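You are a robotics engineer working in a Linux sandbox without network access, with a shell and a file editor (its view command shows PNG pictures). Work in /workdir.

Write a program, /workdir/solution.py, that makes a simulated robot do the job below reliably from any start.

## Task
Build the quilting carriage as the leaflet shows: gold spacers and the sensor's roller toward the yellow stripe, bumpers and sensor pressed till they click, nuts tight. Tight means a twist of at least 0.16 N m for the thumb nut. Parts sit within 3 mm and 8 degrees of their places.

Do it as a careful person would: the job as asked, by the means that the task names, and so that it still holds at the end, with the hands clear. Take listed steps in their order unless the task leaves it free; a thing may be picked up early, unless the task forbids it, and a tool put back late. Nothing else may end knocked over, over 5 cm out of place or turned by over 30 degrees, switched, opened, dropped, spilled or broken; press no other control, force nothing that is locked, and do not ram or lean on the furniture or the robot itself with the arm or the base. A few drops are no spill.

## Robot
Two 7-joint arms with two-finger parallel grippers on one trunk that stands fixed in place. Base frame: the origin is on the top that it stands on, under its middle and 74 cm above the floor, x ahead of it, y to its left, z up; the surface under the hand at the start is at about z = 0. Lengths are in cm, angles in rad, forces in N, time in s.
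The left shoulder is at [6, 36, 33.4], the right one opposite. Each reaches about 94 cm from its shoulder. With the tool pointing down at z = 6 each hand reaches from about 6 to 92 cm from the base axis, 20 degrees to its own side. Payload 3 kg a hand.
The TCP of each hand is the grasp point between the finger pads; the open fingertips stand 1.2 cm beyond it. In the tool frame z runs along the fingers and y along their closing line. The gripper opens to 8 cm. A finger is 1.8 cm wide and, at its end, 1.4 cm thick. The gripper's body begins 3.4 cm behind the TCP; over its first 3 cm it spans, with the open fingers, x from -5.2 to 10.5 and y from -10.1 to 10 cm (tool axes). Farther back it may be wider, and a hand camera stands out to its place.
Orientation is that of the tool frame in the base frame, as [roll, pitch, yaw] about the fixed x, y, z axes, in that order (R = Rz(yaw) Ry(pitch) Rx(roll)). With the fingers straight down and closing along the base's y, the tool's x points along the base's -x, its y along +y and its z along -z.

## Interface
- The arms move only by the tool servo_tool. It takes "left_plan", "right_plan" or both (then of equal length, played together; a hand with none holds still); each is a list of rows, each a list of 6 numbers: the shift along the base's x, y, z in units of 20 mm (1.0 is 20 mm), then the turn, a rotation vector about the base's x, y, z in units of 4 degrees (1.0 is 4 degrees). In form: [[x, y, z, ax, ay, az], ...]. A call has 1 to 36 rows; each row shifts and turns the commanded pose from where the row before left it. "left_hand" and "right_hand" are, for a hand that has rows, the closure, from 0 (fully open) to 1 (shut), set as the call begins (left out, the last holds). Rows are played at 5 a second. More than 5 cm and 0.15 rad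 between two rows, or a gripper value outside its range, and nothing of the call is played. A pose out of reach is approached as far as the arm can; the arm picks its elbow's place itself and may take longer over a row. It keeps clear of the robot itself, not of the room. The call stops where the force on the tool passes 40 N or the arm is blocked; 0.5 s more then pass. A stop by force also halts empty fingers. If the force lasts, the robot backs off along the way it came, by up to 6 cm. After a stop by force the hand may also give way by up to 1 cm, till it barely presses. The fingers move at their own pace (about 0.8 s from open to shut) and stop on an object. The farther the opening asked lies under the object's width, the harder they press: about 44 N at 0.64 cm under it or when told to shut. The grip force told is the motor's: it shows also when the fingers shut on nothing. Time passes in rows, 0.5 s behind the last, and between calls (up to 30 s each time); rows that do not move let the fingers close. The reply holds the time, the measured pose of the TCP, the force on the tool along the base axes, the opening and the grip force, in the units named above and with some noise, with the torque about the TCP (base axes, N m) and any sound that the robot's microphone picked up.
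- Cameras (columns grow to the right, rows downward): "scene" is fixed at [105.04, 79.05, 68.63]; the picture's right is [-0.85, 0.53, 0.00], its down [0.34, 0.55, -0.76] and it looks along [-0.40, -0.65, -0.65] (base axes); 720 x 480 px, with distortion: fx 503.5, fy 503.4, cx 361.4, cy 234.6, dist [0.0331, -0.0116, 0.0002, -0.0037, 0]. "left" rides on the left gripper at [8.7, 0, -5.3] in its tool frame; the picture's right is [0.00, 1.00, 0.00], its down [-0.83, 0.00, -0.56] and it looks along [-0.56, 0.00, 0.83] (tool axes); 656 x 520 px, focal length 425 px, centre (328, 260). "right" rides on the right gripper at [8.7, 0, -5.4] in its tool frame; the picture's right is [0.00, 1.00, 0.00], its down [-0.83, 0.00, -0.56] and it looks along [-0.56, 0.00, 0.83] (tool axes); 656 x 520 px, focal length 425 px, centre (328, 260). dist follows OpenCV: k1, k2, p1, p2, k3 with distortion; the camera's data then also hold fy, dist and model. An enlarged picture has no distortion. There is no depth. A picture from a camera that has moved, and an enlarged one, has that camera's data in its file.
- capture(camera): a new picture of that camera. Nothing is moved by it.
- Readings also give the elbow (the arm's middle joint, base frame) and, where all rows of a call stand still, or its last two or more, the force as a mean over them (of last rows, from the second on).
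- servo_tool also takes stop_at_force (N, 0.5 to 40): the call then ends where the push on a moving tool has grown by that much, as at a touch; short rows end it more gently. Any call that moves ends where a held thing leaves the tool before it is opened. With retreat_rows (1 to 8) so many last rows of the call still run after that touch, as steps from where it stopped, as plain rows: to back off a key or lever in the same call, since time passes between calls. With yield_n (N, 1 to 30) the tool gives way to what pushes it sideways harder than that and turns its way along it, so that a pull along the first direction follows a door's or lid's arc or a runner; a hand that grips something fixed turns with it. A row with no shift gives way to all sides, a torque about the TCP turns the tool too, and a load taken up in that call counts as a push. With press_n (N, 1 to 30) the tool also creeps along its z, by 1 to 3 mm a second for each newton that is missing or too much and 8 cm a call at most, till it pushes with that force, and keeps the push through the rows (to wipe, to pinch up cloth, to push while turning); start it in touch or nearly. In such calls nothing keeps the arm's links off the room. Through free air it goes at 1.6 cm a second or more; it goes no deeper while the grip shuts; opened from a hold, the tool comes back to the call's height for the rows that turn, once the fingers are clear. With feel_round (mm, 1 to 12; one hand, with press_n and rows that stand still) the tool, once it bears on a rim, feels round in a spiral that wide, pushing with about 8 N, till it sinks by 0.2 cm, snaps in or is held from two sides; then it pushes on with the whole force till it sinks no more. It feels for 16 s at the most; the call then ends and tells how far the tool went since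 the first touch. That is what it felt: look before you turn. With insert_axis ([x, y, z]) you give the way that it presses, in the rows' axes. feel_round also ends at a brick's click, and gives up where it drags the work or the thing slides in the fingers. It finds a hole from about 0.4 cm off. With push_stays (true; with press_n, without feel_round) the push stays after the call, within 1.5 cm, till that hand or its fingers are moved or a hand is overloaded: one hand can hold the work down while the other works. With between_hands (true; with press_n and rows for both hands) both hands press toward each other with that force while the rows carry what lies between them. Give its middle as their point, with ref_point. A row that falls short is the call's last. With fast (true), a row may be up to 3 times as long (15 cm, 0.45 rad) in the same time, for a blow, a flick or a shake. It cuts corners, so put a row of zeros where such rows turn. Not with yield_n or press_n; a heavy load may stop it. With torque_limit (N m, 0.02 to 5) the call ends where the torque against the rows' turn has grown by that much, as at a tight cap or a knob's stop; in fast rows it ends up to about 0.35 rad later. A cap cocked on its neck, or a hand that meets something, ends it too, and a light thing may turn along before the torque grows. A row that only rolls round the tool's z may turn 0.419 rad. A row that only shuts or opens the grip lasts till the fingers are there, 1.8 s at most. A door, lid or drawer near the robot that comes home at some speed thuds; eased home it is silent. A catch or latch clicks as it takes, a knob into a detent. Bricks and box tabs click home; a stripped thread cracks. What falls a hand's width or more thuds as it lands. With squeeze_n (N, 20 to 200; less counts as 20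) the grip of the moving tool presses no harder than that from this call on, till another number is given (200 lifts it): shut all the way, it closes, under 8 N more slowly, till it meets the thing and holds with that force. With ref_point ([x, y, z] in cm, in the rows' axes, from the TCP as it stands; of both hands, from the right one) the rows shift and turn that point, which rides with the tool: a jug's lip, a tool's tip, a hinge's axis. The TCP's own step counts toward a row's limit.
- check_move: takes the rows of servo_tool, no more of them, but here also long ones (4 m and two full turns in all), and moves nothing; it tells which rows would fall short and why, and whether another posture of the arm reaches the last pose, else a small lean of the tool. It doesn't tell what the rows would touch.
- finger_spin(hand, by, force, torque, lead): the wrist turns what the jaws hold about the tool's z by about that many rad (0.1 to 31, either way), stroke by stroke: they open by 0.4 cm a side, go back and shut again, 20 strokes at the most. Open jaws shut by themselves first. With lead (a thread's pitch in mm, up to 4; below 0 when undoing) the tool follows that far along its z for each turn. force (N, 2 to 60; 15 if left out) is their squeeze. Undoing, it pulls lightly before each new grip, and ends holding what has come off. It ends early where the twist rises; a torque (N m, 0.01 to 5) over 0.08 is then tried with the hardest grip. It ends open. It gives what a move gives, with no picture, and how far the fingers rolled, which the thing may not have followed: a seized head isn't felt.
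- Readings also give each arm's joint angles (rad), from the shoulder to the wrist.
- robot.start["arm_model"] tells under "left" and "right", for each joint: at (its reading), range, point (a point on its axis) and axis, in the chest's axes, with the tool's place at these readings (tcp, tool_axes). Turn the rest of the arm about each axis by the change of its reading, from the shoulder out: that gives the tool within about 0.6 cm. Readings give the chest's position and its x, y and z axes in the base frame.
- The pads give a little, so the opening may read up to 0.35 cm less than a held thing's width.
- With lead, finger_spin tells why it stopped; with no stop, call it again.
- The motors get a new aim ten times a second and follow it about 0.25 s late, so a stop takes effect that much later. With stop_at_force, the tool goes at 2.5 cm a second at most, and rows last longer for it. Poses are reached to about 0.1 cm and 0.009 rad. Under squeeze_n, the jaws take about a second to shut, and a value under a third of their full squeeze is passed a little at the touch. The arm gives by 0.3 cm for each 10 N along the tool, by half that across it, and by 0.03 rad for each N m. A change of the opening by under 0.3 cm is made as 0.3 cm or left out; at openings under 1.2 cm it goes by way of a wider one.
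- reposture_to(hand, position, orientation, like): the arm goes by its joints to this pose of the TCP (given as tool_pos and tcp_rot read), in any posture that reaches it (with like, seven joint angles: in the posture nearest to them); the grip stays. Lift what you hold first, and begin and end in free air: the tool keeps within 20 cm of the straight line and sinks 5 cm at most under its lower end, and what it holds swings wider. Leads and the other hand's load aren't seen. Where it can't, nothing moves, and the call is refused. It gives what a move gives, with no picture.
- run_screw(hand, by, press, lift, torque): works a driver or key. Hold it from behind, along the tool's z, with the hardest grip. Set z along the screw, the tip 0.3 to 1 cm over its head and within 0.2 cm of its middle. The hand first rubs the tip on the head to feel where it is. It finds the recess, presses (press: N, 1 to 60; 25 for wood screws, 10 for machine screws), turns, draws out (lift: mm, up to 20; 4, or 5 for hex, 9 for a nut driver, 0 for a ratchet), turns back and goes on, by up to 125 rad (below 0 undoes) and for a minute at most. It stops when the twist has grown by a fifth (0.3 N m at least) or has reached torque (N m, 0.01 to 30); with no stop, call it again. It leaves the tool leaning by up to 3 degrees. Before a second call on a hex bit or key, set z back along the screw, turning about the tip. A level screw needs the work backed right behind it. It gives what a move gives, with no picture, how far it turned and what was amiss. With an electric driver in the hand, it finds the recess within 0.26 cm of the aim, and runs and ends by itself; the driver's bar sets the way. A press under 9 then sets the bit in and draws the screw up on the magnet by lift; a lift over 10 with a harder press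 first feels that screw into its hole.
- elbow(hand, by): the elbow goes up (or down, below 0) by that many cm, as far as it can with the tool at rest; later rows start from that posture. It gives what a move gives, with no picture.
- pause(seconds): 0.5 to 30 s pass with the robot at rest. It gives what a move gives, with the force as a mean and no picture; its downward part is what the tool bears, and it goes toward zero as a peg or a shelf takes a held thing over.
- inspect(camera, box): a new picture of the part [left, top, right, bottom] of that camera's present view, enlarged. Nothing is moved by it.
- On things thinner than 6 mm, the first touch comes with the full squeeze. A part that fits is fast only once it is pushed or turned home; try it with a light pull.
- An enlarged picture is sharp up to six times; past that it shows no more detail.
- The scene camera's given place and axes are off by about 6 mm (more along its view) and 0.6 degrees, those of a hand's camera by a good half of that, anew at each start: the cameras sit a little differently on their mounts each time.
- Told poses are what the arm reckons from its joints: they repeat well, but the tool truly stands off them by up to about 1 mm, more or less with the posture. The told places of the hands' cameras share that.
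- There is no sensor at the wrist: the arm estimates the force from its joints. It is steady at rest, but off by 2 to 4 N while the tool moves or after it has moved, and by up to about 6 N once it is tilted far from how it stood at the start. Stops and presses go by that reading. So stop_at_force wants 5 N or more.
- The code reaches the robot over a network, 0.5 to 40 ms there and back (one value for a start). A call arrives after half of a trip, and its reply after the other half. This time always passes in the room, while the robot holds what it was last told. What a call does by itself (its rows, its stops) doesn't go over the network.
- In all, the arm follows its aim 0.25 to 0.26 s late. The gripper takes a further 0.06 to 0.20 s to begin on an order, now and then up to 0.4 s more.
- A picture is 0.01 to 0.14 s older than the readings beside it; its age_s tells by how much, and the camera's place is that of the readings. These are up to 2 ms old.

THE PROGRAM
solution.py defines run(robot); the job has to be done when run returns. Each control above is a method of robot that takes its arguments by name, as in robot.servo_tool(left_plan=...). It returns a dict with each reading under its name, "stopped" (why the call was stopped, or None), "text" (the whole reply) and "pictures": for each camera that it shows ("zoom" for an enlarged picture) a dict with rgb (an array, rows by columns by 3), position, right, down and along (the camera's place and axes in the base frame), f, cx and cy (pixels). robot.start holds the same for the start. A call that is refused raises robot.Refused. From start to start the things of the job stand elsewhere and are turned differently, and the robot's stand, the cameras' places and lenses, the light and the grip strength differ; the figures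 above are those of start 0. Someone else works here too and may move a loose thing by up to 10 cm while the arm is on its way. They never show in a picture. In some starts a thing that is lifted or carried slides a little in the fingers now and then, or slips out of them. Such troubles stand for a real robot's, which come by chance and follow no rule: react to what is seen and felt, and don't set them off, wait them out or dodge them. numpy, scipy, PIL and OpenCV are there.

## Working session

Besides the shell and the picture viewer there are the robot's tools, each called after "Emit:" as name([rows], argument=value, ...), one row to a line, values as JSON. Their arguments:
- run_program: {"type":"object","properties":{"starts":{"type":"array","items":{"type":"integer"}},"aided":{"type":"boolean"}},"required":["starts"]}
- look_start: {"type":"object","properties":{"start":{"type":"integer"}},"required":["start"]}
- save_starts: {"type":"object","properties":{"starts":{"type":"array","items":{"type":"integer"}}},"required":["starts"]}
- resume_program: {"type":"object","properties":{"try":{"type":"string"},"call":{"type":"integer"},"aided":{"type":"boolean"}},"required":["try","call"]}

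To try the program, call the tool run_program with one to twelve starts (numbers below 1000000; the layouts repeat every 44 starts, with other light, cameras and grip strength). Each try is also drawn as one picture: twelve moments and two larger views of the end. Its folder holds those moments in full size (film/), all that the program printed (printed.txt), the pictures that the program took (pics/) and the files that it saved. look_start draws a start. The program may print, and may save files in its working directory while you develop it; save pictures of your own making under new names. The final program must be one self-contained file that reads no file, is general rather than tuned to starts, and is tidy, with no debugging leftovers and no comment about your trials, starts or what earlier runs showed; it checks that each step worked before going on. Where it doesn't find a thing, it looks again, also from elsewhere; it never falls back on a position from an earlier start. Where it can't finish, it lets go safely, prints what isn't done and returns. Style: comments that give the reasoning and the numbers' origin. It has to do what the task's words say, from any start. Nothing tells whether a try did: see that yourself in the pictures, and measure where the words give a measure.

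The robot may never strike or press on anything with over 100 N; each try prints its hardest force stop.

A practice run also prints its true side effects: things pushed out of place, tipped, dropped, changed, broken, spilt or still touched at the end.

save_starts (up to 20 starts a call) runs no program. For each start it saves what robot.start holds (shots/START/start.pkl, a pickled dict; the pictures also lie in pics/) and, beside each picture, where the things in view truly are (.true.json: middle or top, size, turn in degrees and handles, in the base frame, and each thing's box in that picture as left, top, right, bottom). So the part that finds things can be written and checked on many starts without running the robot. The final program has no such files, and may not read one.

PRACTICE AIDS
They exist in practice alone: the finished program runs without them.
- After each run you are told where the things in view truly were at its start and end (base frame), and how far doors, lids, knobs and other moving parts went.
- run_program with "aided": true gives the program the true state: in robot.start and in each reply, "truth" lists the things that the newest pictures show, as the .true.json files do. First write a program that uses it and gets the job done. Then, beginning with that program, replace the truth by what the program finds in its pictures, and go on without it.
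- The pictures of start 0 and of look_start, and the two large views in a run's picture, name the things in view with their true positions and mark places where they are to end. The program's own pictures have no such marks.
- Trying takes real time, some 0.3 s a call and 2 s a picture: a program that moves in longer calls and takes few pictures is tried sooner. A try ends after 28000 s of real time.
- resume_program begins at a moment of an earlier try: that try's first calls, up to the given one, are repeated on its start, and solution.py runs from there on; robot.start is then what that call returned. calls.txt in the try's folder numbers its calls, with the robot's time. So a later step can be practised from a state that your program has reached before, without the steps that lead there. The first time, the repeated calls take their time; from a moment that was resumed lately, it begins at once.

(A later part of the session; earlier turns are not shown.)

Emit:
run_program(starts=[3,7,11,20,42,16,15,24,29,41,8,31])

```text
start 3: the program ran to its end; ended at 1798 s after 421 calls; force stops 0; side effects: none; picture: runs/023_start3/film.png
truly, at the start (base frame, cm): carriage plate middle [57.6, 15.5, 2.5], turned 94.0 degrees; hexagonal spacer middle [71.5, -14.5, 0.6], turned -147.0 degrees; steel washer middle [64.4, 34.5, 2.2], turned 90.0 degrees; grooved wheel middle [51.0, -21.0, 1.6], turned 90.0 degrees; hexagonal spacer middle [35.2, -18.3, 0.6], turned -44.0 degrees; grooved wheel middle [72.4, 3.0, 0.8], turned -43.0 degrees; steel washer middle [58.8, 34.5, 2.2], turned 90.0 degrees; round spacer middle [74.9, -3.9, 0.6], turned 87.0 degrees; steel washer middle [53.2, 34.5, 2.2], turned 90.0 degrees; grooved wheel middle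 [58.5, -4.8, 1.6], turned -139.0 degrees; round spacer middle [42.7, 23.1, 0.6], turned 96.0 degrees; grooved wheel middle [47.2, -13.0, 1.6], turned -162.0 degrees; steel washer middle [47.6, 34.5, 2.2], turned 90.0 degrees; thumb nut middle [43.5, 31.2, 1.1], turned 12.0 degrees; stitch sensor middle [50.9, 47.3, 2.2], turned 90.0 degrees; thumb nut middle [58.8, 40.3, 2.0], turned 90.0 degrees
truly, at the end (base frame, cm): carriage plate middle [59.9, 14.4, 2.5], turned 96.0 degrees; steel washer middle [66.2, 7.5, 4.0], turned 102.0 degrees; grooved wheel middle [51.0, -21.0, 1.6], turned 90.0 degrees; grooved wheel middle [66.2, 7.5, 3.0], turned -40.0 degrees; steel washer middle [58.8, 34.5, 2.2], turned 90.0 degrees; round spacer middle [74.9, -3.9, 0.6], turned 87.0 degrees; steel washer middle [53.3, 34.5, 2.2], turned 90.0 degrees; grooved wheel middle [58.5, -4.8, 1.6], turned -139.0 degrees; round spacer middle [42.7, 23.1, 0.6], turned 96.0 degrees; grooved wheel middle [47.2, -13.0, 1.6], turned -162.0 degrees; steel washer middle [47.7, 34.5, 2.2], turned 90.0 degrees; thumb nut middle [66.1, 7.5, 5.0], turned 3.0 degrees; stitch sensor middle [51.0, 47.3, 2.2], turned 90.0 degrees; thumb nut middle [58.8, 40.3, 2.0], turned 90.0 degrees; thumb nut middle [53.3, 40.3, 2.0], turned 90.0 degrees; rubber bumper middle [61.1, 2.8, 1.6], turned 76.0 degrees
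trouble: a thumb nut does not get tight
trouble: a thumb nut does not get tight
trouble: a thumb nut does not get tight
trouble: a thumb nut does not get tight

start 7: the program ran to its end; ended at 637 s after 387 calls; force stops 0; side effects: none; picture: runs/023_start7/film.png
truly, at the start (base frame, cm): carriage plate middle [56.0, 14.0, 2.5], turned 90.0 degrees; hexagonal spacer middle [42.2, 5.0, 0.6], turned 154.0 degrees; steel washer middle [64.4, 34.5, 2.2], turned 90.0 degrees; grooved wheel middle [51.0, -21.0, 1.6], turned 90.0 degrees; hexagonal spacer middle [71.3, 13.5, 0.6], turned 57.0 degrees; grooved wheel middle [32.3, -10.5, 0.8], turned 154.0 degrees; steel washer middle [58.8, 34.5, 2.2], turned 90.0 degrees; round spacer middle [41.8, 16.9, 0.6], turned -50.0 degrees; steel washer middle [53.2, 34.5, 2.2], turned 90.0 degrees; grooved wheel middle [71.8, -3.5, 0.8], turned 148.0 degrees; round spacer middle [40.0, 10.0, 0.6], turned 134.0 degrees; grooved wheel middle [67.8, -12.6, 1.6], turned 133.0 degrees; steel washer middle [47.6, 34.5, 2.2], turned 90.0 degrees; thumb nut middle [42.1, 33.8, 0.8], turned 137.0 degrees; stitch sensor middle [50.9, 47.3, 2.2], turned 90.0 degrees; thumb nut middle [58.8, 40.3, 2.0], turned 90.0 degrees
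truly, at the end (base frame, cm): carriage plate middle [55.7, 13.9, 2.5], turned 89.0 degrees; hexagonal spacer middle [42.2, 5.0, 0.6], turned 154.0 degrees; steel washer middle [64.4, 34.5, 2.2], turned 90.0 degrees; grooved wheel middle [51.0, -21.0, 1.6], turned 90.0 degrees; grooved wheel middle [32.3, -10.5, 0.8], turned 154.0 degrees; steel washer middle [61.0, 6.3, 4.0], turned 87.0 degrees; round spacer middle [41.8, 16.9, 0.6], turned -50.0 degrees; steel washer middle [53.2, 34.5, 2.2], turned 90.0 degrees; grooved wheel middle [61.0, 6.3, 3.0], turned 147.0 degrees; round spacer middle [40.0, 10.0, 0.6], turned 134.0 degrees; grooved wheel middle [67.8, -12.6, 1.6], turned 133.0 degrees; steel washer middle [47.6, 34.5, 2.2], turned 90.0 degrees; thumb nut middle [61.0, 6.3, 5.0], turned -56.0 degrees; stitch sensor middle [50.8, 47.3, 2.2], turned 90.0 degrees; thumb nut middle [58.8, 40.3, 2.0], turned 90.0 degrees; thumb nut middle [53.2, 40.3, 2.0], turned 90.0 degrees
trouble: a gold spacer has been moved
trouble: INJECTED

start 11: the program ran to its end; ended at 628 s after 356 calls; force stops 0; side effects: none; picture: runs/023_start11/film.png
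truly, at the start (base frame, cm): carriage plate middle [56.0, 14.0, 2.5], turned 90.0 degrees; hexagonal spacer middle [70.5, -25.9, 0.6], turned 25.0 degrees; steel washer middle [64.4, 34.5, 2.2], turned 90.0 degrees; grooved wheel middle [51.0, -21.0, 1.6], turned 90.0 degrees; hexagonal spacer middle [42.2, 20.8, 0.6], turned 116.0 degrees; grooved wheel middle [56.9, -30.5, 0.8], turned 26.0 degrees; steel washer middle [58.8, 34.5, 2.2], turned 90.0 degrees; round spacer middle [59.5, -14.0, 1.4], turned -107.0 degrees; steel washer middle [53.2, 34.5, 2.2], turned 90.0 degrees; grooved wheel middle [71.8, 5.7, 0.8], turned 107.0 degrees; round spacer middle [32.1, -12.2, 0.6], turned -173.0 degrees; grooved wheel middle [46.0, -8.7, 1.6], turned -33.0 degrees; steel washer middle [47.6, 34.5, 2.2], turned 90.0 degrees; thumb nut middle [66.7, 45.0, 2.0], turned -164.0 degrees; stitch sensor middle [50.9, 47.3, 2.2], turned 90.0 degrees; thumb nut middle [58.8, 40.3, 2.0], turned 90.0 degrees
truly, at the end (base frame, cm): carriage plate middle [54.3, 14.2, 2.5], turned 84.0 degrees; hexagonal spacer middle [70.5, -25.9, 0.6], turned 25.0 degrees; steel washer middle [64.3, 34.4, 2.2], turned 90.0 degrees; grooved wheel middle [51.0, -21.0, 1.6], turned 90.0 degrees; grooved wheel middle [56.9, -30.5, 0.8], turned 26.0 degrees; steel washer middle [59.0, 6.2, 4.0], turned 87.0 degrees; round spacer middle [59.5, -14.0, 1.4], turned -107.0 degrees; steel washer middle [53.1, 34.4, 2.2], turned 90.0 degrees; grooved wheel middle [59.0, 6.2, 3.0], turned 102.0 degrees; grooved wheel middle [46.0, -8.7, 1.6], turned -33.0 degrees; steel washer middle [47.5, 34.4, 2.2], turned 90.0 degrees; thumb nut middle [66.6, 44.9, 2.0], turned -164.0 degrees; stitch sensor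 middle [50.8, 47.2, 2.2], turned 90.0 degrees; thumb nut middle [59.0, 6.2, 5.0], turned 115.0 degrees; thumb nut middle [53.1, 40.2, 2.0], turned 90.0 degrees; rubber bumper middle [55.4, 25.7, 1.6], turned 54.0 degrees
trouble: a thumb nut does not get tight

start 20: the program ran to its end; ended at 721 s after 474 calls; force stops 0; side effects: none; picture: runs/023_start20/film.png
truly, at the start (base frame, cm): carriage plate middle [56.0, 14.0, 2.5], turned 90.0 degrees; hexagonal spacer middle [42.0, 2.9, 0.6], turned 111.0 degrees; steel washer middle [64.4, 34.5, 2.2], turned 90.0 degrees; grooved wheel middle [51.0, -21.0, 1.6], turned 90.0 degrees; hexagonal spacer middle [43.9, -19.2, 1.1], turned 0.0 degrees; grooved wheel middle [53.4, -3.6, 1.6], turned -100.0 degrees; steel washer middle [58.8, 34.5, 2.2], turned 90.0 degrees; round spacer middle [41.5, 21.5, 0.6], turned 100.0 degrees; steel washer middle [53.2, 34.5, 2.2], turned 90.0 degrees; grooved wheel middle [72.8, -10.7, 0.8], turned 6.0 degrees; round spacer middle [51.4, -28.7, 0.6], turned -169.0 degrees; grooved wheel middle [72.5, 16.6, 0.8], turned -151.0 degrees; steel washer middle [47.6, 34.5, 2.2], turned 90.0 degrees; thumb nut middle [69.5, 30.1, 0.8], turned -13.0 degrees; stitch sensor middle [50.9, 47.3, 2.2], turned 90.0 degrees; thumb nut middle [58.8, 40.3, 2.0], turned 90.0 degrees
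truly, at the end (base frame, cm): carriage plate middle [55.8, 14.0, 2.5], turned 89.0 degrees; hexagonal spacer middle [61.2, 6.4, 1.6], turned 119.0 degrees; steel washer middle [64.5, 34.5, 2.2], turned 90.0 degrees; grooved wheel middle [51.0, -21.0, 1.6], turned 90.0 degrees; hexagonal spacer middle [43.9, -19.2, 1.1], turned 0.0 degrees; grooved wheel middle [61.2, 6.5, 3.0], turned -99.0 degrees; steel washer middle [61.2, 6.5, 4.0], turned 89.0 degrees; round spacer middle [41.5, 21.5, 0.6], turned 100.0 degrees; steel washer middle [53.3, 34.6, 2.2], turned 90.0 degrees; grooved wheel middle [72.8, -10.7, 0.8], turned 6.0 degrees; round spacer middle [51.4, -28.7, 0.6], turned -169.0 degrees; grooved wheel middle [72.5, 16.6, 0.8], turned -151.0 degrees; steel washer middle [47.7, 34.6, 2.2], turned 90.0 degrees; thumb nut middle [61.2, 6.5, 5.0], turned 32.0 degrees; stitch sensor middle [51.1, 47.4, 2.2], turned 90.0 degrees; thumb nut middle [59.0, 40.3, 2.0], turned 90.0 degrees
trouble: a bumper's stem missed the holder's hole
trouble: a gold spacer has been moved
trouble: INJECTED

start 42: the program crashed; ended at 119 s after 127 calls; force stops 0; side effects: none; picture: runs/023_start42/film.png
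truly, at the start (base frame, cm): carriage plate middle [44.5, -1.3, 2.5], turned 37.0 degrees; hexagonal spacer middle [41.0, -27.1, 0.6], turned -37.0 degrees; steel washer middle [62.9, 7.1, 2.2], turned 45.0 degrees; grooved wheel middle [14.1, -22.6, 1.6], turned 45.0 degrees; hexagonal spacer middle [27.4, -13.2, 1.4], turned 82.0 degrees; grooved wheel middle [19.9, -43.3, 0.8], turned -30.0 degrees; steel washer middle [58.9, 11.1, 2.2], turned 45.0 degrees; round spacer middle [33.7, 7.9, 0.6], turned -83.0 degrees; steel washer middle [54.9, 15.0, 2.2], turned 45.0 degrees; grooved wheel middle [28.6, -21.6, 1.6], turned -154.0 degrees; round spacer middle [33.9, -33.6, 0.6], turned -177.0 degrees; grooved wheel middle [16.6, -8.8, 1.3], turned -112.0 degrees; steel washer middle [51.0, 19.0, 2.2], turned 45.0 degrees; thumb nut middle [72.0, 24.0, 0.8], turned 49.0 degrees; stitch sensor middle [62.4, 25.7, 2.2], turned 45.0 degrees; thumb nut middle [63.0, 15.2, 2.0], turned 45.0 degrees
truly, at the end (base frame, cm): carriage plate middle [44.5, -1.3, 2.5], turned 37.0 degrees; hexagonal spacer middle [41.0, -27.1, 0.6], turned -37.0 degrees; steel washer middle [62.9, 7.1, 2.2], turned 45.0 degrees; grooved wheel middle [14.1, -22.6, 1.6], turned 45.0 degrees; hexagonal spacer middle [27.4, -13.2, 1.4], turned 82.0 degrees; grooved wheel middle [19.9, -43.3, 0.8], turned -30.0 degrees; steel washer middle [58.9, 11.1, 2.2], turned 45.0 degrees; round spacer middle [33.7, 7.9, 0.6], turned -83.0 degrees; steel washer middle [54.9, 15.0, 2.2], turned 45.0 degrees; grooved wheel middle [28.6, -21.6, 1.6], turned -154.0 degrees; round spacer middle [33.9, -33.6, 0.6], turned -177.0 degrees; grooved wheel middle [16.6, -8.8, 1.3], turned -112.0 degrees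; steel washer middle [51.0, 19.0, 2.2], turned 45.0 degrees; thumb nut middle [72.0, 24.0, 0.8], turned 49.0 degrees; stitch sensor middle [62.4, 25.7, 2.2], turned 45.0 degrees; thumb nut middle [63.0, 15.2, 2.0], turned 45.0 degrees
trouble: the right arm fell short: out of reach
trouble: the right arm fell short: out of reach
trouble: the right arm fell short: out of reach
trouble: the right arm fell short: out of reach
Traceback (most recent call last):
  File "solution.py", line 2129, in run
    job.check_plate()
    ~~~~~~~~~~~~~~~^^
  File "solution.py", line 1617, in check_plate
    views.append(self.face(world.on_plate((0, 0), 2), distance, unlike=views).look())
                 ~~~~~~~~~^^^^^^^^^^^^^^^^^^^^^^^^^^^^^^^^^^^^^^^^^^^^^^^^^^^
  File "solution.py", line 1592, in face
    if refusals[arm] < 4 and self.go(arm, stance):
                             ~~~~~~~^^^^^^^^^^^^^
  File "solution.py", line 1566, in go
    self.park(other)
    ~~~~~~~~~^^^^^^^
  File "solution.py", line 1557, in park
    arm.move(self.world.route(arm, aside) or [arm.stance.at_height(36), aside])
    ~~~~~~~~^^^^^^^^^^^^^^^^^^^^^^^^^^^^^^^^^^^^^^^^^^^^^^^^^^^^^^^^^^^^^^^^^^^
  File "solution.py", line 768, in move
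    raise Trouble(f"the {self.side} arm fell short: {self.reply['stopped'] or 'out of reach'}")
<run_path>.Trouble: the right arm fell short: out of reach

start 16: the program ran to its end; ended at 628 s after 348 calls; force stops 1, the hardest at 41 N; side effects: none; picture: runs/023_start16/film.png
truly, at the start (base frame, cm): carriage plate middle [41.9, -1.8, 2.5], turned 50.0 degrees; hexagonal spacer middle [9.7, -11.8, 0.6], turned -85.0 degrees; steel washer middle [62.9, 7.1, 2.2], turned 45.0 degrees; grooved wheel middle [14.1, -22.6, 1.6], turned 45.0 degrees; hexagonal spacer middle [55.8, -12.4, 0.6], turned 67.0 degrees; grooved wheel middle [22.3, -1.8, 0.8], turned 145.0 degrees; steel washer middle [58.9, 11.1, 2.2], turned 45.0 degrees; round spacer middle [46.2, -21.0, 0.6], turned 142.0 degrees; steel washer middle [54.9, 15.0, 2.2], turned 45.0 degrees; grooved wheel middle [34.6, -31.7, 0.8], turned -54.0 degrees; round spacer middle [27.0, -29.6, 1.4], turned 151.0 degrees; grooved wheel middle [28.4, -19.7, 1.6], turned 163.0 degrees; steel washer middle [51.0, 19.0, 2.2], turned 45.0 degrees; thumb nut middle [56.2, 33.4, 0.8], turned -141.0 degrees; stitch sensor middle [62.4, 25.7, 2.2], turned 45.0 degrees; thumb nut middle [63.0, 15.2, 2.0], turned 45.0 degrees
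truly, at the end (base frame, cm): carriage plate middle [41.7, -1.9, 2.5], turned 49.0 degrees; hexagonal spacer middle [9.7, -11.8, 0.6], turned -85.0 degrees; steel washer middle [41.0, -11.2, 4.0], turned 29.0 degrees; grooved wheel middle [14.1, -22.6, 1.6], turned 45.0 degrees; grooved wheel middle [22.3, -1.8, 0.8], turned 145.0 degrees; steel washer middle [58.9, 11.0, 2.2], turned 45.0 degrees; round spacer middle [46.2, -21.0, 0.6], turned 142.0 degrees; steel washer middle [54.9, 15.0, 2.2], turned 45.0 degrees; grooved wheel middle [34.6, -31.7, 0.8], turned -54.0 degrees; round spacer middle [27.0, -29.6, 1.4], turned 151.0 degrees; grooved wheel middle [40.9, -11.2, 3.0], turned 162.0 degrees; steel washer middle [51.0, 19.0, 2.2], turned 45.0 degrees; thumb nut middle [56.2, 33.4, 0.8], turned -141.0 degrees; stitch sensor middle [62.4, 25.7, 2.2], turned 45.0 degrees; thumb nut middle [63.0, 15.1, 2.0], turned 45.0 degrees; thumb nut middle [59.1, 19.1, 2.0], turned 45.0 degrees

start 15: the program ran to its end; ended at 617 s after 365 calls; force stops 0; side effects: none; picture: runs/023_start15/film.png
truly, at the start (base frame, cm): carriage plate middle [56.0, 14.0, 2.5], turned 90.0 degrees; hexagonal spacer middle [39.2, -12.0, 0.6], turned 147.0 degrees; steel washer middle [64.4, 34.5, 2.2], turned 90.0 degrees; grooved wheel middle [51.0, -21.0, 1.6], turned 90.0 degrees; hexagonal spacer middle [43.0, 14.5, 0.6], turned 1.0 degrees; grooved wheel middle [49.2, -13.9, 1.6], turned 128.0 degrees; steel washer middle [58.8, 34.5, 2.2], turned 90.0 degrees; round spacer middle [41.9, 22.4, 0.6], turned 4.0 degrees; steel washer middle [53.2, 34.5, 2.2], turned 90.0 degrees; grooved wheel middle [72.1, -6.2, 0.8], turned -6.0 degrees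; round spacer middle [74.0, 7.4, 0.6], turned 149.0 degrees; grooved wheel middle [63.0, -31.7, 0.8], turned 46.0 degrees; steel washer middle [47.6, 34.5, 2.2], turned 90.0 degrees; thumb nut middle [70.1, 55.1, 0.8], turned 74.0 degrees; stitch sensor middle [50.9, 47.3, 2.2], turned 90.0 degrees; thumb nut middle [58.8, 40.3, 2.0], turned 90.0 degrees
truly, at the end (base frame, cm): carriage plate middle [55.7, 14.0, 2.5], turned 89.0 degrees; hexagonal spacer middle [39.2, -12.0, 0.6], turned 147.0 degrees; steel washer middle [64.4, 34.5, 2.2], turned 90.0 degrees; grooved wheel middle [51.0, -21.0, 1.6], turned 90.0 degrees; grooved wheel middle [49.2, -13.9, 1.6], turned 128.0 degrees; steel washer middle [61.1, 6.4, 4.0], turned 89.0 degrees; round spacer middle [41.9, 22.4, 0.6], turned 4.0 degrees; steel washer middle [53.2, 34.5, 2.2], turned 90.0 degrees; grooved wheel middle [61.1, 6.3, 3.0], turned -7.0 degrees; round spacer middle [74.0, 7.4, 0.6], turned 149.0 degrees; grooved wheel middle [63.0, -31.7, 0.8], turned 46.0 degrees; steel washer middle [47.6, 34.5, 2.2], turned 90.0 degrees; thumb nut middle [70.1, 55.1, 0.8], turned 74.0 degrees; stitch sensor middle [50.9, 47.3, 2.2], turned 90.0 degrees; thumb nut middle [61.1, 6.4, 5.0], turned 74.0 degrees; thumb nut middle [53.2, 40.3, 2.0], turned 90.0 degrees

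start 24: the program ran to its end; ended at 582 s after 335 calls; force stops 0; side effects: none; picture: runs/023_start24/film.png
truly, at the start (base frame, cm): carriage plate middle [57.2, 12.4, 2.5], turned 83.0 degrees; hexagonal spacer middle [58.9, -17.7, 1.4], turned -98.0 degrees; steel washer middle [64.4, 34.5, 2.2], turned 90.0 degrees; grooved wheel middle [51.0, -21.0, 1.6], turned 90.0 degrees; hexagonal spacer middle [72.1, -8.2, 0.6], turned 48.0 degrees; grooved wheel middle [65.2, -30.9, 0.8], turned 5.0 degrees; steel washer middle [58.8, 34.5, 2.2], turned 90.0 degrees; round spacer middle [41.3, 3.7, 0.6], turned 106.0 degrees; steel washer middle [53.2, 34.5, 2.2], turned 90.0 degrees; grooved wheel middle [61.6, -8.1, 1.6], turned 35.0 degrees; round spacer middle [73.8, 0.6, 0.6], turned 167.0 degrees; grooved wheel middle [39.2, -17.2, 0.8], turned -119.0 degrees; steel washer middle [47.6, 34.5, 2.2], turned 90.0 degrees; thumb nut middle [64.3, 48.0, 2.0], turned -149.0 degrees; stitch sensor middle [50.9, 47.3, 2.2], turned 90.0 degrees; thumb nut middle [58.8, 40.3, 2.0], turned 90.0 degrees
truly, at the end (base frame, cm): carriage plate middle [57.1, 12.4, 2.5], turned 83.0 degrees; hexagonal spacer middle [58.9, -17.7, 1.4], turned -98.0 degrees; steel washer middle [61.5, 4.2, 4.0], turned 74.0 degrees; grooved wheel middle [51.0, -21.0, 1.6], turned 90.0 degrees; grooved wheel middle [65.2, -30.9, 0.8], turned 5.0 degrees; steel washer middle [58.8, 34.5, 2.2], turned 90.0 degrees; round spacer middle [41.3, 3.7, 0.6], turned 106.0 degrees; steel washer middle [53.2, 34.5, 2.2], turned 90.0 degrees; grooved wheel middle [61.5, 4.3, 3.0], turned 34.0 degrees; round spacer middle [73.8, 0.6, 0.6], turned 167.0 degrees; grooved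 wheel middle [39.2, -17.2, 0.8], turned -119.0 degrees; steel washer middle [47.6, 34.5, 2.2], turned 90.0 degrees; thumb nut middle [64.3, 48.0, 2.0], turned -149.0 degrees; stitch sensor middle [50.9, 47.3, 2.2], turned 90.0 degrees; thumb nut middle [61.6, 4.3, 5.0], turned 60.0 degrees; thumb nut middle [53.2, 40.3, 2.0], turned 90.0 degrees
trouble: INJECTED

start 29: the program ran to its end; ended at 1142 s after 440 calls; force stops 1, the hardest at 40 N; side effects: none; picture: runs/023_start29/film.png
truly, at the start (base frame, cm): carriage plate middle [55.7, 12.6, 2.5], turned 89.0 degrees; hexagonal spacer middle [66.3, -17.5, 1.4], turned 155.0 degrees; steel washer middle [64.4, 34.5, 2.2], turned 90.0 degrees; grooved wheel middle [51.0, -21.0, 1.6], turned 90.0 degrees; hexagonal spacer middle [74.2, 25.8, 0.6], turned 129.0 degrees; grooved wheel middle [51.4, -7.6, 1.6], turned -4.0 degrees; steel washer middle [58.8, 34.5, 2.2], turned 90.0 degrees; round spacer middle [43.8, -0.5, 0.6], turned 178.0 degrees; steel washer middle [53.2, 34.5, 2.2], turned 90.0 degrees; grooved wheel middle [72.7, -3.5, 0.8], turned 15.0 degrees; round spacer middle [43.8, -4.6, 1.0], turned 40.0 degrees; grooved wheel middle [49.3, -31.9, 0.8], turned -41.0 degrees; steel washer middle [47.6, 34.5, 2.2], turned 90.0 degrees; thumb nut middle [49.5, 53.6, 0.8], turned -10.0 degrees; stitch sensor middle [50.9, 47.3, 2.2], turned 90.0 degrees; thumb nut middle [58.8, 40.3, 2.0], turned 90.0 degrees
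truly, at the end (base frame, cm): carriage plate middle [56.0, 12.9, 2.5], turned 87.0 degrees; steel washer middle [64.4, 34.5, 2.2], turned 90.0 degrees; grooved wheel middle [51.0, -21.0, 1.6], turned 90.0 degrees; hexagonal spacer middle [74.2, 25.8, 0.6], turned 129.0 degrees; grooved wheel middle [51.4, -7.6, 1.6], turned -4.0 degrees; steel washer middle [61.0, 5.0, 4.0], turned 82.0 degrees; round spacer middle [43.8, -0.5, 0.6], turned 178.0 degrees; steel washer middle [53.2, 34.5, 2.2], turned 90.0 degrees; grooved wheel middle [61.0, 5.0, 3.0], turned 10.0 degrees; round spacer middle [43.8, -4.6, 1.0], turned 40.0 degrees; grooved wheel middle [49.3, -31.9, 0.8], turned -41.0 degrees; steel washer middle [47.6, 34.5, 2.2], turned 90.0 degrees; thumb nut middle [49.5, 53.6, 0.8], turned -10.0 degrees; stitch sensor middle [50.9, 47.3, 2.2], turned 90.0 degrees; thumb nut middle [61.0, 5.0, 5.0], turned 72.0 degrees; thumb nut middle [53.2, 40.3, 2.0], turned 90.0 degrees
trouble: INJECTED
trouble: a thumb nut has come off its stud
trouble: a thumb nut does not get tight

start 41: the program ran to its end; ended at 559 s after 332 calls; force stops 0; side effects: none; picture: runs/023_start41/film.png
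truly, at the start (base frame, cm): carriage plate middle [56.0, 14.0, 2.5], turned 90.0 degrees; hexagonal spacer middle [45.8, -9.1, 1.4], turned -82.0 degrees; steel washer middle [64.4, 34.5, 2.2], turned 90.0 degrees; grooved wheel middle [50.9, -19.6, 1.6], turned 86.0 degrees; hexagonal spacer middle [50.8, -4.6, 1.4], turned -100.0 degrees; grooved wheel middle [73.6, 15.7, 0.8], turned -100.0 degrees; steel washer middle [58.8, 34.5, 2.2], turned 90.0 degrees; round spacer middle [42.0, -27.5, 0.6], turned 21.0 degrees; steel washer middle [53.2, 34.5, 2.2], turned 90.0 degrees; grooved wheel middle [56.5, -8.9, 1.6], turned 153.0 degrees; round spacer middle [71.2, 4.3, 0.6], turned -101.0 degrees; grooved wheel middle [65.6, -29.3, 0.8], turned -19.0 degrees; steel washer middle [47.6, 34.5, 2.2], turned 90.0 degrees; thumb nut middle [43.3, 42.2, 1.1], turned -72.0 degrees; stitch sensor middle [50.9, 47.3, 2.2], turned 90.0 degrees; thumb nut middle [58.8, 40.3, 2.0], turned 90.0 degrees
truly, at the end (base frame, cm): carriage plate middle [55.8, 13.9, 2.5], turned 89.0 degrees; hexagonal spacer middle [45.8, -9.1, 1.4], turned -82.0 degrees; steel washer middle [64.3, 34.5, 2.2], turned 90.0 degrees; grooved wheel middle [50.9, -19.6, 1.6], turned 86.0 degrees; grooved wheel middle [61.1, 6.4, 3.0], turned -99.0 degrees; steel washer middle [61.1, 6.4, 4.0], turned 111.0 degrees; round spacer middle [42.0, -27.5, 0.6], turned 21.0 degrees; steel washer middle [53.1, 34.5, 2.2], turned 90.0 degrees; grooved wheel middle [56.5, -8.9, 1.6], turned 153.0 degrees; round spacer middle [71.2, 4.3, 0.6], turned -101.0 degrees; grooved wheel middle [65.6, -29.3, 0.8], turned -19.0 degrees; steel washer middle [47.5, 34.5, 2.2], turned 90.0 degrees; thumb nut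 middle [43.3, 42.2, 1.1], turned -71.0 degrees; stitch sensor middle [50.8, 47.3, 2.2], turned 90.0 degrees; thumb nut middle [61.1, 6.4, 5.0], turned 119.0 degrees; thumb nut middle [53.1, 40.3, 2.0], turned 90.0 degrees

start 8: the program ran to its end; ended at 2348 s after 546 calls; force stops 0; side effects: none; picture: runs/023_start8/film.png
truly, at the start (base frame, cm): carriage plate middle [57.5, 12.9, 2.5], turned 85.0 degrees; hexagonal spacer middle [72.6, -30.5, 0.6], turned 96.0 degrees; steel washer middle [64.4, 34.5, 2.2], turned 90.0 degrees; grooved wheel middle [51.0, -21.0, 1.6], turned 90.0 degrees; hexagonal spacer middle [61.8, -22.9, 1.4], turned 83.0 degrees; grooved wheel middle [59.6, -14.9, 1.6], turned 142.0 degrees; steel washer middle [58.8, 34.5, 2.2], turned 90.0 degrees; round spacer middle [71.8, -18.3, 0.6], turned -10.0 degrees; steel washer middle [53.2, 34.5, 2.2], turned 90.0 degrees; grooved wheel middle [71.3, 7.9, 0.8], turned -2.0 degrees; round spacer middle [42.6, 6.0, 0.6], turned -102.0 degrees; grooved wheel middle [72.1, -9.7, 0.8], turned -29.0 degrees; steel washer middle [47.6, 34.5, 2.2], turned 90.0 degrees; thumb nut middle [43.4, 45.7, 1.3], turned -56.0 degrees; stitch sensor middle [50.9, 47.3, 2.2], turned 90.0 degrees; thumb nut middle [58.8, 40.3, 2.0], turned 90.0 degrees
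truly, at the end (base frame, cm): carriage plate middle [57.7, 12.9, 2.5], turned 83.0 degrees; hexagonal spacer middle [72.6, -30.5, 0.6], turned 96.0 degrees; steel washer middle [62.2, 4.8, 4.0], turned 79.0 degrees; grooved wheel middle [51.0, -21.0, 1.6], turned 90.0 degrees; grooved wheel middle [59.6, -14.9, 1.6], turned 142.0 degrees; steel washer middle [58.9, 34.6, 2.2], turned 90.0 degrees; round spacer middle [71.8, -18.3, 0.6], turned -10.0 degrees; steel washer middle [53.3, 34.6, 2.2], turned 90.0 degrees; grooved wheel middle [62.2, 4.8, 3.0], turned -2.0 degrees; round spacer middle [42.6, 6.0, 0.6], turned -102.0 degrees; grooved wheel middle [72.1, -9.7, 0.8], turned -29.0 degrees; steel washer middle [47.7, 34.6, 2.2], turned 90.0 degrees; thumb nut middle [43.5, 45.5, 1.1], turned -53.0 degrees; stitch sensor middle [51.1, 47.4, 2.2], turned 90.0 degrees; thumb nut middle [58.9, 40.4, 2.0], turned 90.0 degrees; thumb nut middle [53.3, 40.4, 2.0], turned 90.0 degrees
trouble: a part slipped out of the fingers
trouble: a thumb nut does not get tight
trouble: a thumb nut does not get tight
trouble: a thumb nut does not get tight

start 31: the program ran to its end; ended at 573 s after 346 calls; force stops 1, the hardest at 40 N; side effects: none; picture: runs/023_start31/film.png
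truly, at the start (base frame, cm): carriage plate middle [55.2, 12.1, 2.5], turned 91.0 degrees; hexagonal spacer middle [68.8, 8.4, 0.6], turned -86.0 degrees; steel washer middle [64.4, 34.5, 2.2], turned 90.0 degrees; grooved wheel middle [51.0, -21.0, 1.6], turned 90.0 degrees; hexagonal spacer middle [59.0, -27.3, 0.6], turned -116.0 degrees; grooved wheel middle [45.5, -29.7, 0.8], turned 93.0 degrees; steel washer middle [58.8, 34.5, 2.2], turned 90.0 degrees; round spacer middle [71.7, 13.9, 0.6], turned -11.0 degrees; steel washer middle [53.2, 34.5, 2.2], turned 90.0 degrees; grooved wheel middle [39.1, -14.0, 0.8], turned -137.0 degrees; round spacer middle [66.2, -4.2, 1.4], turned -143.0 degrees; grooved wheel middle [53.2, -10.9, 1.6], turned -30.0 degrees; steel washer middle [47.6, 34.5, 2.2], turned 90.0 degrees; thumb nut middle [57.8, 30.3, 1.0], turned -115.0 degrees; stitch sensor middle [50.9, 47.3, 2.2], turned 90.0 degrees; thumb nut middle [58.8, 40.3, 2.0], turned 90.0 degrees
truly, at the end (base frame, cm): carriage plate middle [55.0, 12.0, 2.5], turned 90.0 degrees; steel washer middle [60.5, 4.6, 4.0], turned 89.0 degrees; grooved wheel middle [51.0, -21.0, 1.6], turned 90.0 degrees; hexagonal spacer middle [59.0, -27.3, 0.6], turned -116.0 degrees; grooved wheel middle [45.5, -29.7, 0.8], turned 93.0 degrees; steel washer middle [58.7, 34.5, 2.2], turned 90.0 degrees; round spacer middle [71.7, 13.9, 0.6], turned -11.0 degrees; steel washer middle [53.1, 34.4, 2.2], turned 90.0 degrees; grooved wheel middle [39.1, -14.0, 0.8], turned -137.0 degrees; round spacer middle [66.2, -4.2, 1.4], turned -143.0 degrees; grooved wheel middle [60.5, 4.5, 3.0], turned -30.0 degrees; steel washer middle [47.5, 34.4, 2.2], turned 90.0 degrees; thumb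 nut middle [60.5, 4.5, 5.0], turned -50.0 degrees; stitch sensor middle [50.8, 47.2, 2.2], turned 90.0 degrees; thumb nut middle [58.7, 40.3, 2.0], turned 90.0 degrees; thumb nut middle [53.1, 40.2, 2.0], turned 90.0 degrees
trouble: INJECTED
```

```bash
cd /workdir; for s in 3 8 11 29; do echo "=== $s"; grep "^spin\|TIGHT\|TROUBLE\|nut touch\|VERIFY\|^axis\|^plate" runs/023_start$s/log.txt | cut -c1-420 | head -24; done
```

```text
=== 3
plate 0.84 [57.65 15.88  0.24] 4.46
plate 0.85 [57.24 15.39  0.22] 4.3
plate 0.92 [57.73 14.99  0.22] 4.37
plate 0.9 [58.13 15.4   0.21] 4.36
plate 0.88 [58.1  15.35  0.35] 4.32
plate 0.89 [57.34 15.55 -0.33] 4.51
plate 0.89 [57.83 15.78 -0.28] 4.64
plate 0.9 [58.11 15.29 -0.28] 4.62
plate 0.93 [57.63 15.03 -0.36] 4.56
plate 0.9 [57.72 15.01 -0.29] 4.42
plate 0.9 [57.54 15.04 -0.39] 4.67
VERIFY bumper at (0, -11.6) on the plate 0.82 [-0.09  0.04 -0.  ] 0.1 0
VERIFY bumper at (0, 11.6) on the plate 0.83 [-0.05  0.01 -0.  ] 0.1 0
VERIFY gold spacer at (5.5, -7.5) on the plate 0.77 [-0.07  0.06  0.  ] 0.1 -1
axis 0.85 0.02
VERIFY wheel at (5.5, -7.5) on the plate 0.83 [-0.07 -0.02 -0.  ] 0.2 0
axis 0.91 0.05
VERIFY washer at (5.5, -7.5) on the plate 0.88 [-0.07  0.05 -0.  ] 0.2 0
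axis 0.88 0.04
nut touch [ 0.03 -0.02 -0.18]
spin 10.0 0.28 [63.62  8.4   6.44] -213 4.12 (['fingers rolled: 10.001', 'strokes: 4'], ['stopped', 'fingers rolled', 'strokes']) None 418.2 703
spin 10.0 0.28 [63.53  8.52  6.48] -246 4.12 (['fingers rolled: 10.001', 'strokes: 4'], ['stopped', 'fingers rolled', 'strokes']) None 457.9 780
spin 10.0 0.28 [63.53  8.35  6.35] -100 4.09 (['fingers rolled: 10.001', 'strokes: 5'], ['stopped', 'fingers rolled', 'strokes']) None 507.1 874
spin 10.0 0.28 [63.57  8.4   6.31] -133 4.09 (['fingers rolled: 10.001', 'strokes: 5'], ['stopped', 'fingers rolled', 'strokes']) None 549.6 961
=== 8
plate 0.86 [57.42 12.57 -0.09] -4.89
plate 0.88 [57.9  12.7  -0.11] -5.05
plate 0.93 [57.68 13.26 -0.13] -4.99
plate 0.94 [57.17 13.09 -0.14] -4.93
plate 0.88 [57.2  13.17 -0.11] -4.77
plate 0.88 [57.44 12.5   0.4 ] -5.02
plate 0.86 [57.08 12.99  0.4 ] -4.81
plate 0.87 [57.65 13.36  0.38] -4.89
plate 0.9 [58.01 12.9   0.37] -4.96
plate 0.87 [57.85 12.92  0.53] -4.9
plate 0.89 [58.08 12.85  0.18] -4.9
VERIFY bumper at (0, -11.6) on the plate 0.82 [-0.02 -0.04  0.  ] 0.3 0
VERIFY bumper at (0, 11.6) on the plate 0.78 [ 0.01 -0.    0.  ] 0.2 0
VERIFY gold spacer at (5.5, -7.5) on the plate 0.78 [-0.07 -0.02 -0.  ] 0.1 -2
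axis 0.86 0.06
TROUBLE a part slipped out of the fingers
plate 0.84 [57.5  12.94  0.  ] -4.89
VERIFY wheel at (5.5, -7.5) on the plate 0.86 [-0.05 -0.05 -0.  ] 0.2 0
axis 0.89 0.01
VERIFY washer at (5.5, -7.5) on the plate 0.84 [-0.02  0.02 -0.  ] 0.3 0
axis 0.71 0.01
nut touch [ 0.   -0.04 -0.15]
spin 10.0 0.28 [62.25  4.86  6.38] -214 4.11 (['fingers rolled: 10.001', 'strokes: 4'], ['stopped', 'fingers rolled', 'strokes']) None 524.8 924
spin 10.0 0.28 [62.22  4.86  6.14] -247 4.11 (['fingers rolled: 10.001', 'strokes: 4'], ['stopped', 'fingers rolled', 'strokes']) None 565.4 1017
=== 11
plate 0.8 [56.17 13.99 -0.49] -0.2
plate 0.85 [56.1  14.23 -0.48] -0.42
plate 0.88 [55.87 14.13 -0.53] -0.34
plate 0.9 [55.89 13.91 -0.54] -0.35
plate 0.81 [56.06 14.02 -0.54] -0.26
plate 0.92 [56.   14.38 -0.8 ] -0.05
plate 0.89 [56.26 13.81 -0.85] 0.12
plate 0.93 [55.72 13.51 -0.8 ] 0.09
plate 0.94 [55.37 14.07 -0.83] 0.03
plate 0.93 [55.68 13.95 -1.05] 0.13
plate 0.91 [55.18 14.12 -0.59] -0.09
VERIFY bumper at (0, -11.6) on the plate 0.81 [-0.09 -0.05 -0.  ] 0.3 0
VERIFY bumper at (0, 11.6) on the plate 0.77 [-0.02 -0.1  -0.  ] 0.3 0
VERIFY gold spacer at (5.5, -7.5) on the plate 0.79 [-0.   -0.07 -0.  ] 0.1 26
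axis 0.92 0.04
VERIFY wheel at (5.5, -7.5) on the plate 0.75 [-0.07 -0.06 -0.  ] 0.4 0
axis 0.81 0.01
VERIFY washer at (5.5, -7.5) on the plate 0.83 [-0.08 -0.03 -0.  ] 0.6 0
axis 0.78 0.01
nut touch [ 0.01  0.   -0.2 ]
spin 10.0 0.28 [61.26  6.45  6.63] -214 4.13 (['fingers rolled: 10.001', 'strokes: 4'], ['stopped', 'fingers rolled', 'strokes']) None 396.9 662
spin 10.0 0.28 [61.24  6.3   6.7 ] -247 4.1 (['fingers rolled: 10.001', 'strokes: 4'], ['stopped', 'fingers rolled', 'strokes']) None 436.8 746
spin 10.0 0.28 [61.12  6.29  6.68] -100 4.08 (['fingers rolled: 10.001', 'strokes: 5'], ['stopped', 'fingers rolled', 'strokes']) None 485.9 838
spin 10.0 0.28 [61.    6.43  6.86] -73 4.03 (['fingers rolled: 10.001', 'strokes: 6'], ['stopped', 'fingers rolled', 'strokes']) None 536.8 932
=== 29
plate 0.88 [55.98 12.57 -0.34] -0.74
plate 0.88 [55.72 12.87 -0.43] -0.91
plate 0.93 [55.47 12.66 -0.34] -0.88
plate 0.92 [55.67 12.38 -0.33] -0.85
plate 0.9 [55.77 12.39 -0.38] -0.96
plate 0.91 [55.8  13.18 -0.66] -0.74
plate 0.88 [56.25 12.75 -0.66] -0.6
plate 0.92 [55.82 12.3  -0.65] -0.58
plate 0.93 [55.34 12.62 -0.64] -0.64
plate 0.91 [55.55 12.54 -0.75] -0.86
plate 0.93 [55.17 12.69 -0.49] -0.58
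VERIFY bumper at (0, -11.6) on the plate 0.84 [-0.04 -0.06  0.  ] 0.2 0
VERIFY bumper at (0, 11.6) on the plate 0.81 [ 0.04 -0.02  0.  ] 0.1 0
VERIFY gold spacer at (5.5, -7.5) on the plate 0.79 [-0.05 -0.06 -0.  ] 0.0 6
axis 0.85 0.04
VERIFY wheel at (5.5, -7.5) on the plate 0.87 [-0.05 -0.03  0.  ] 0.3 0
axis 0.87 0.05
VERIFY washer at (5.5, -7.5) on the plate 0.73 [-0.02  0.04 -0.  ] 0.1 0
axis 0.64 0.03
nut touch [ 0.01 -0.03  0.  ]
spin 10.0 0.28 [60.18  5.02  6.48] -70 1.66 (['fingers rolled: 4.363', 'strokes: 2', 'stopped: the grip shut on nothing'], ['stopped', 'fingers rolled', 'strokes']) the grip shut on nothing 428.3 761
spin 10.0 0.28 [60.71  5.66  6.5 ] -70 0.0 (['fingers rolled: 3.142', 'strokes: 2', 'stopped: the grip shut on nothing'], ['stopped', 'fingers rolled', 'strokes']) the grip shut on nothing 450.3 808
TROUBLE INJECTED
plate 0.83 [55.87 12.7  -0.03] -0.47
```

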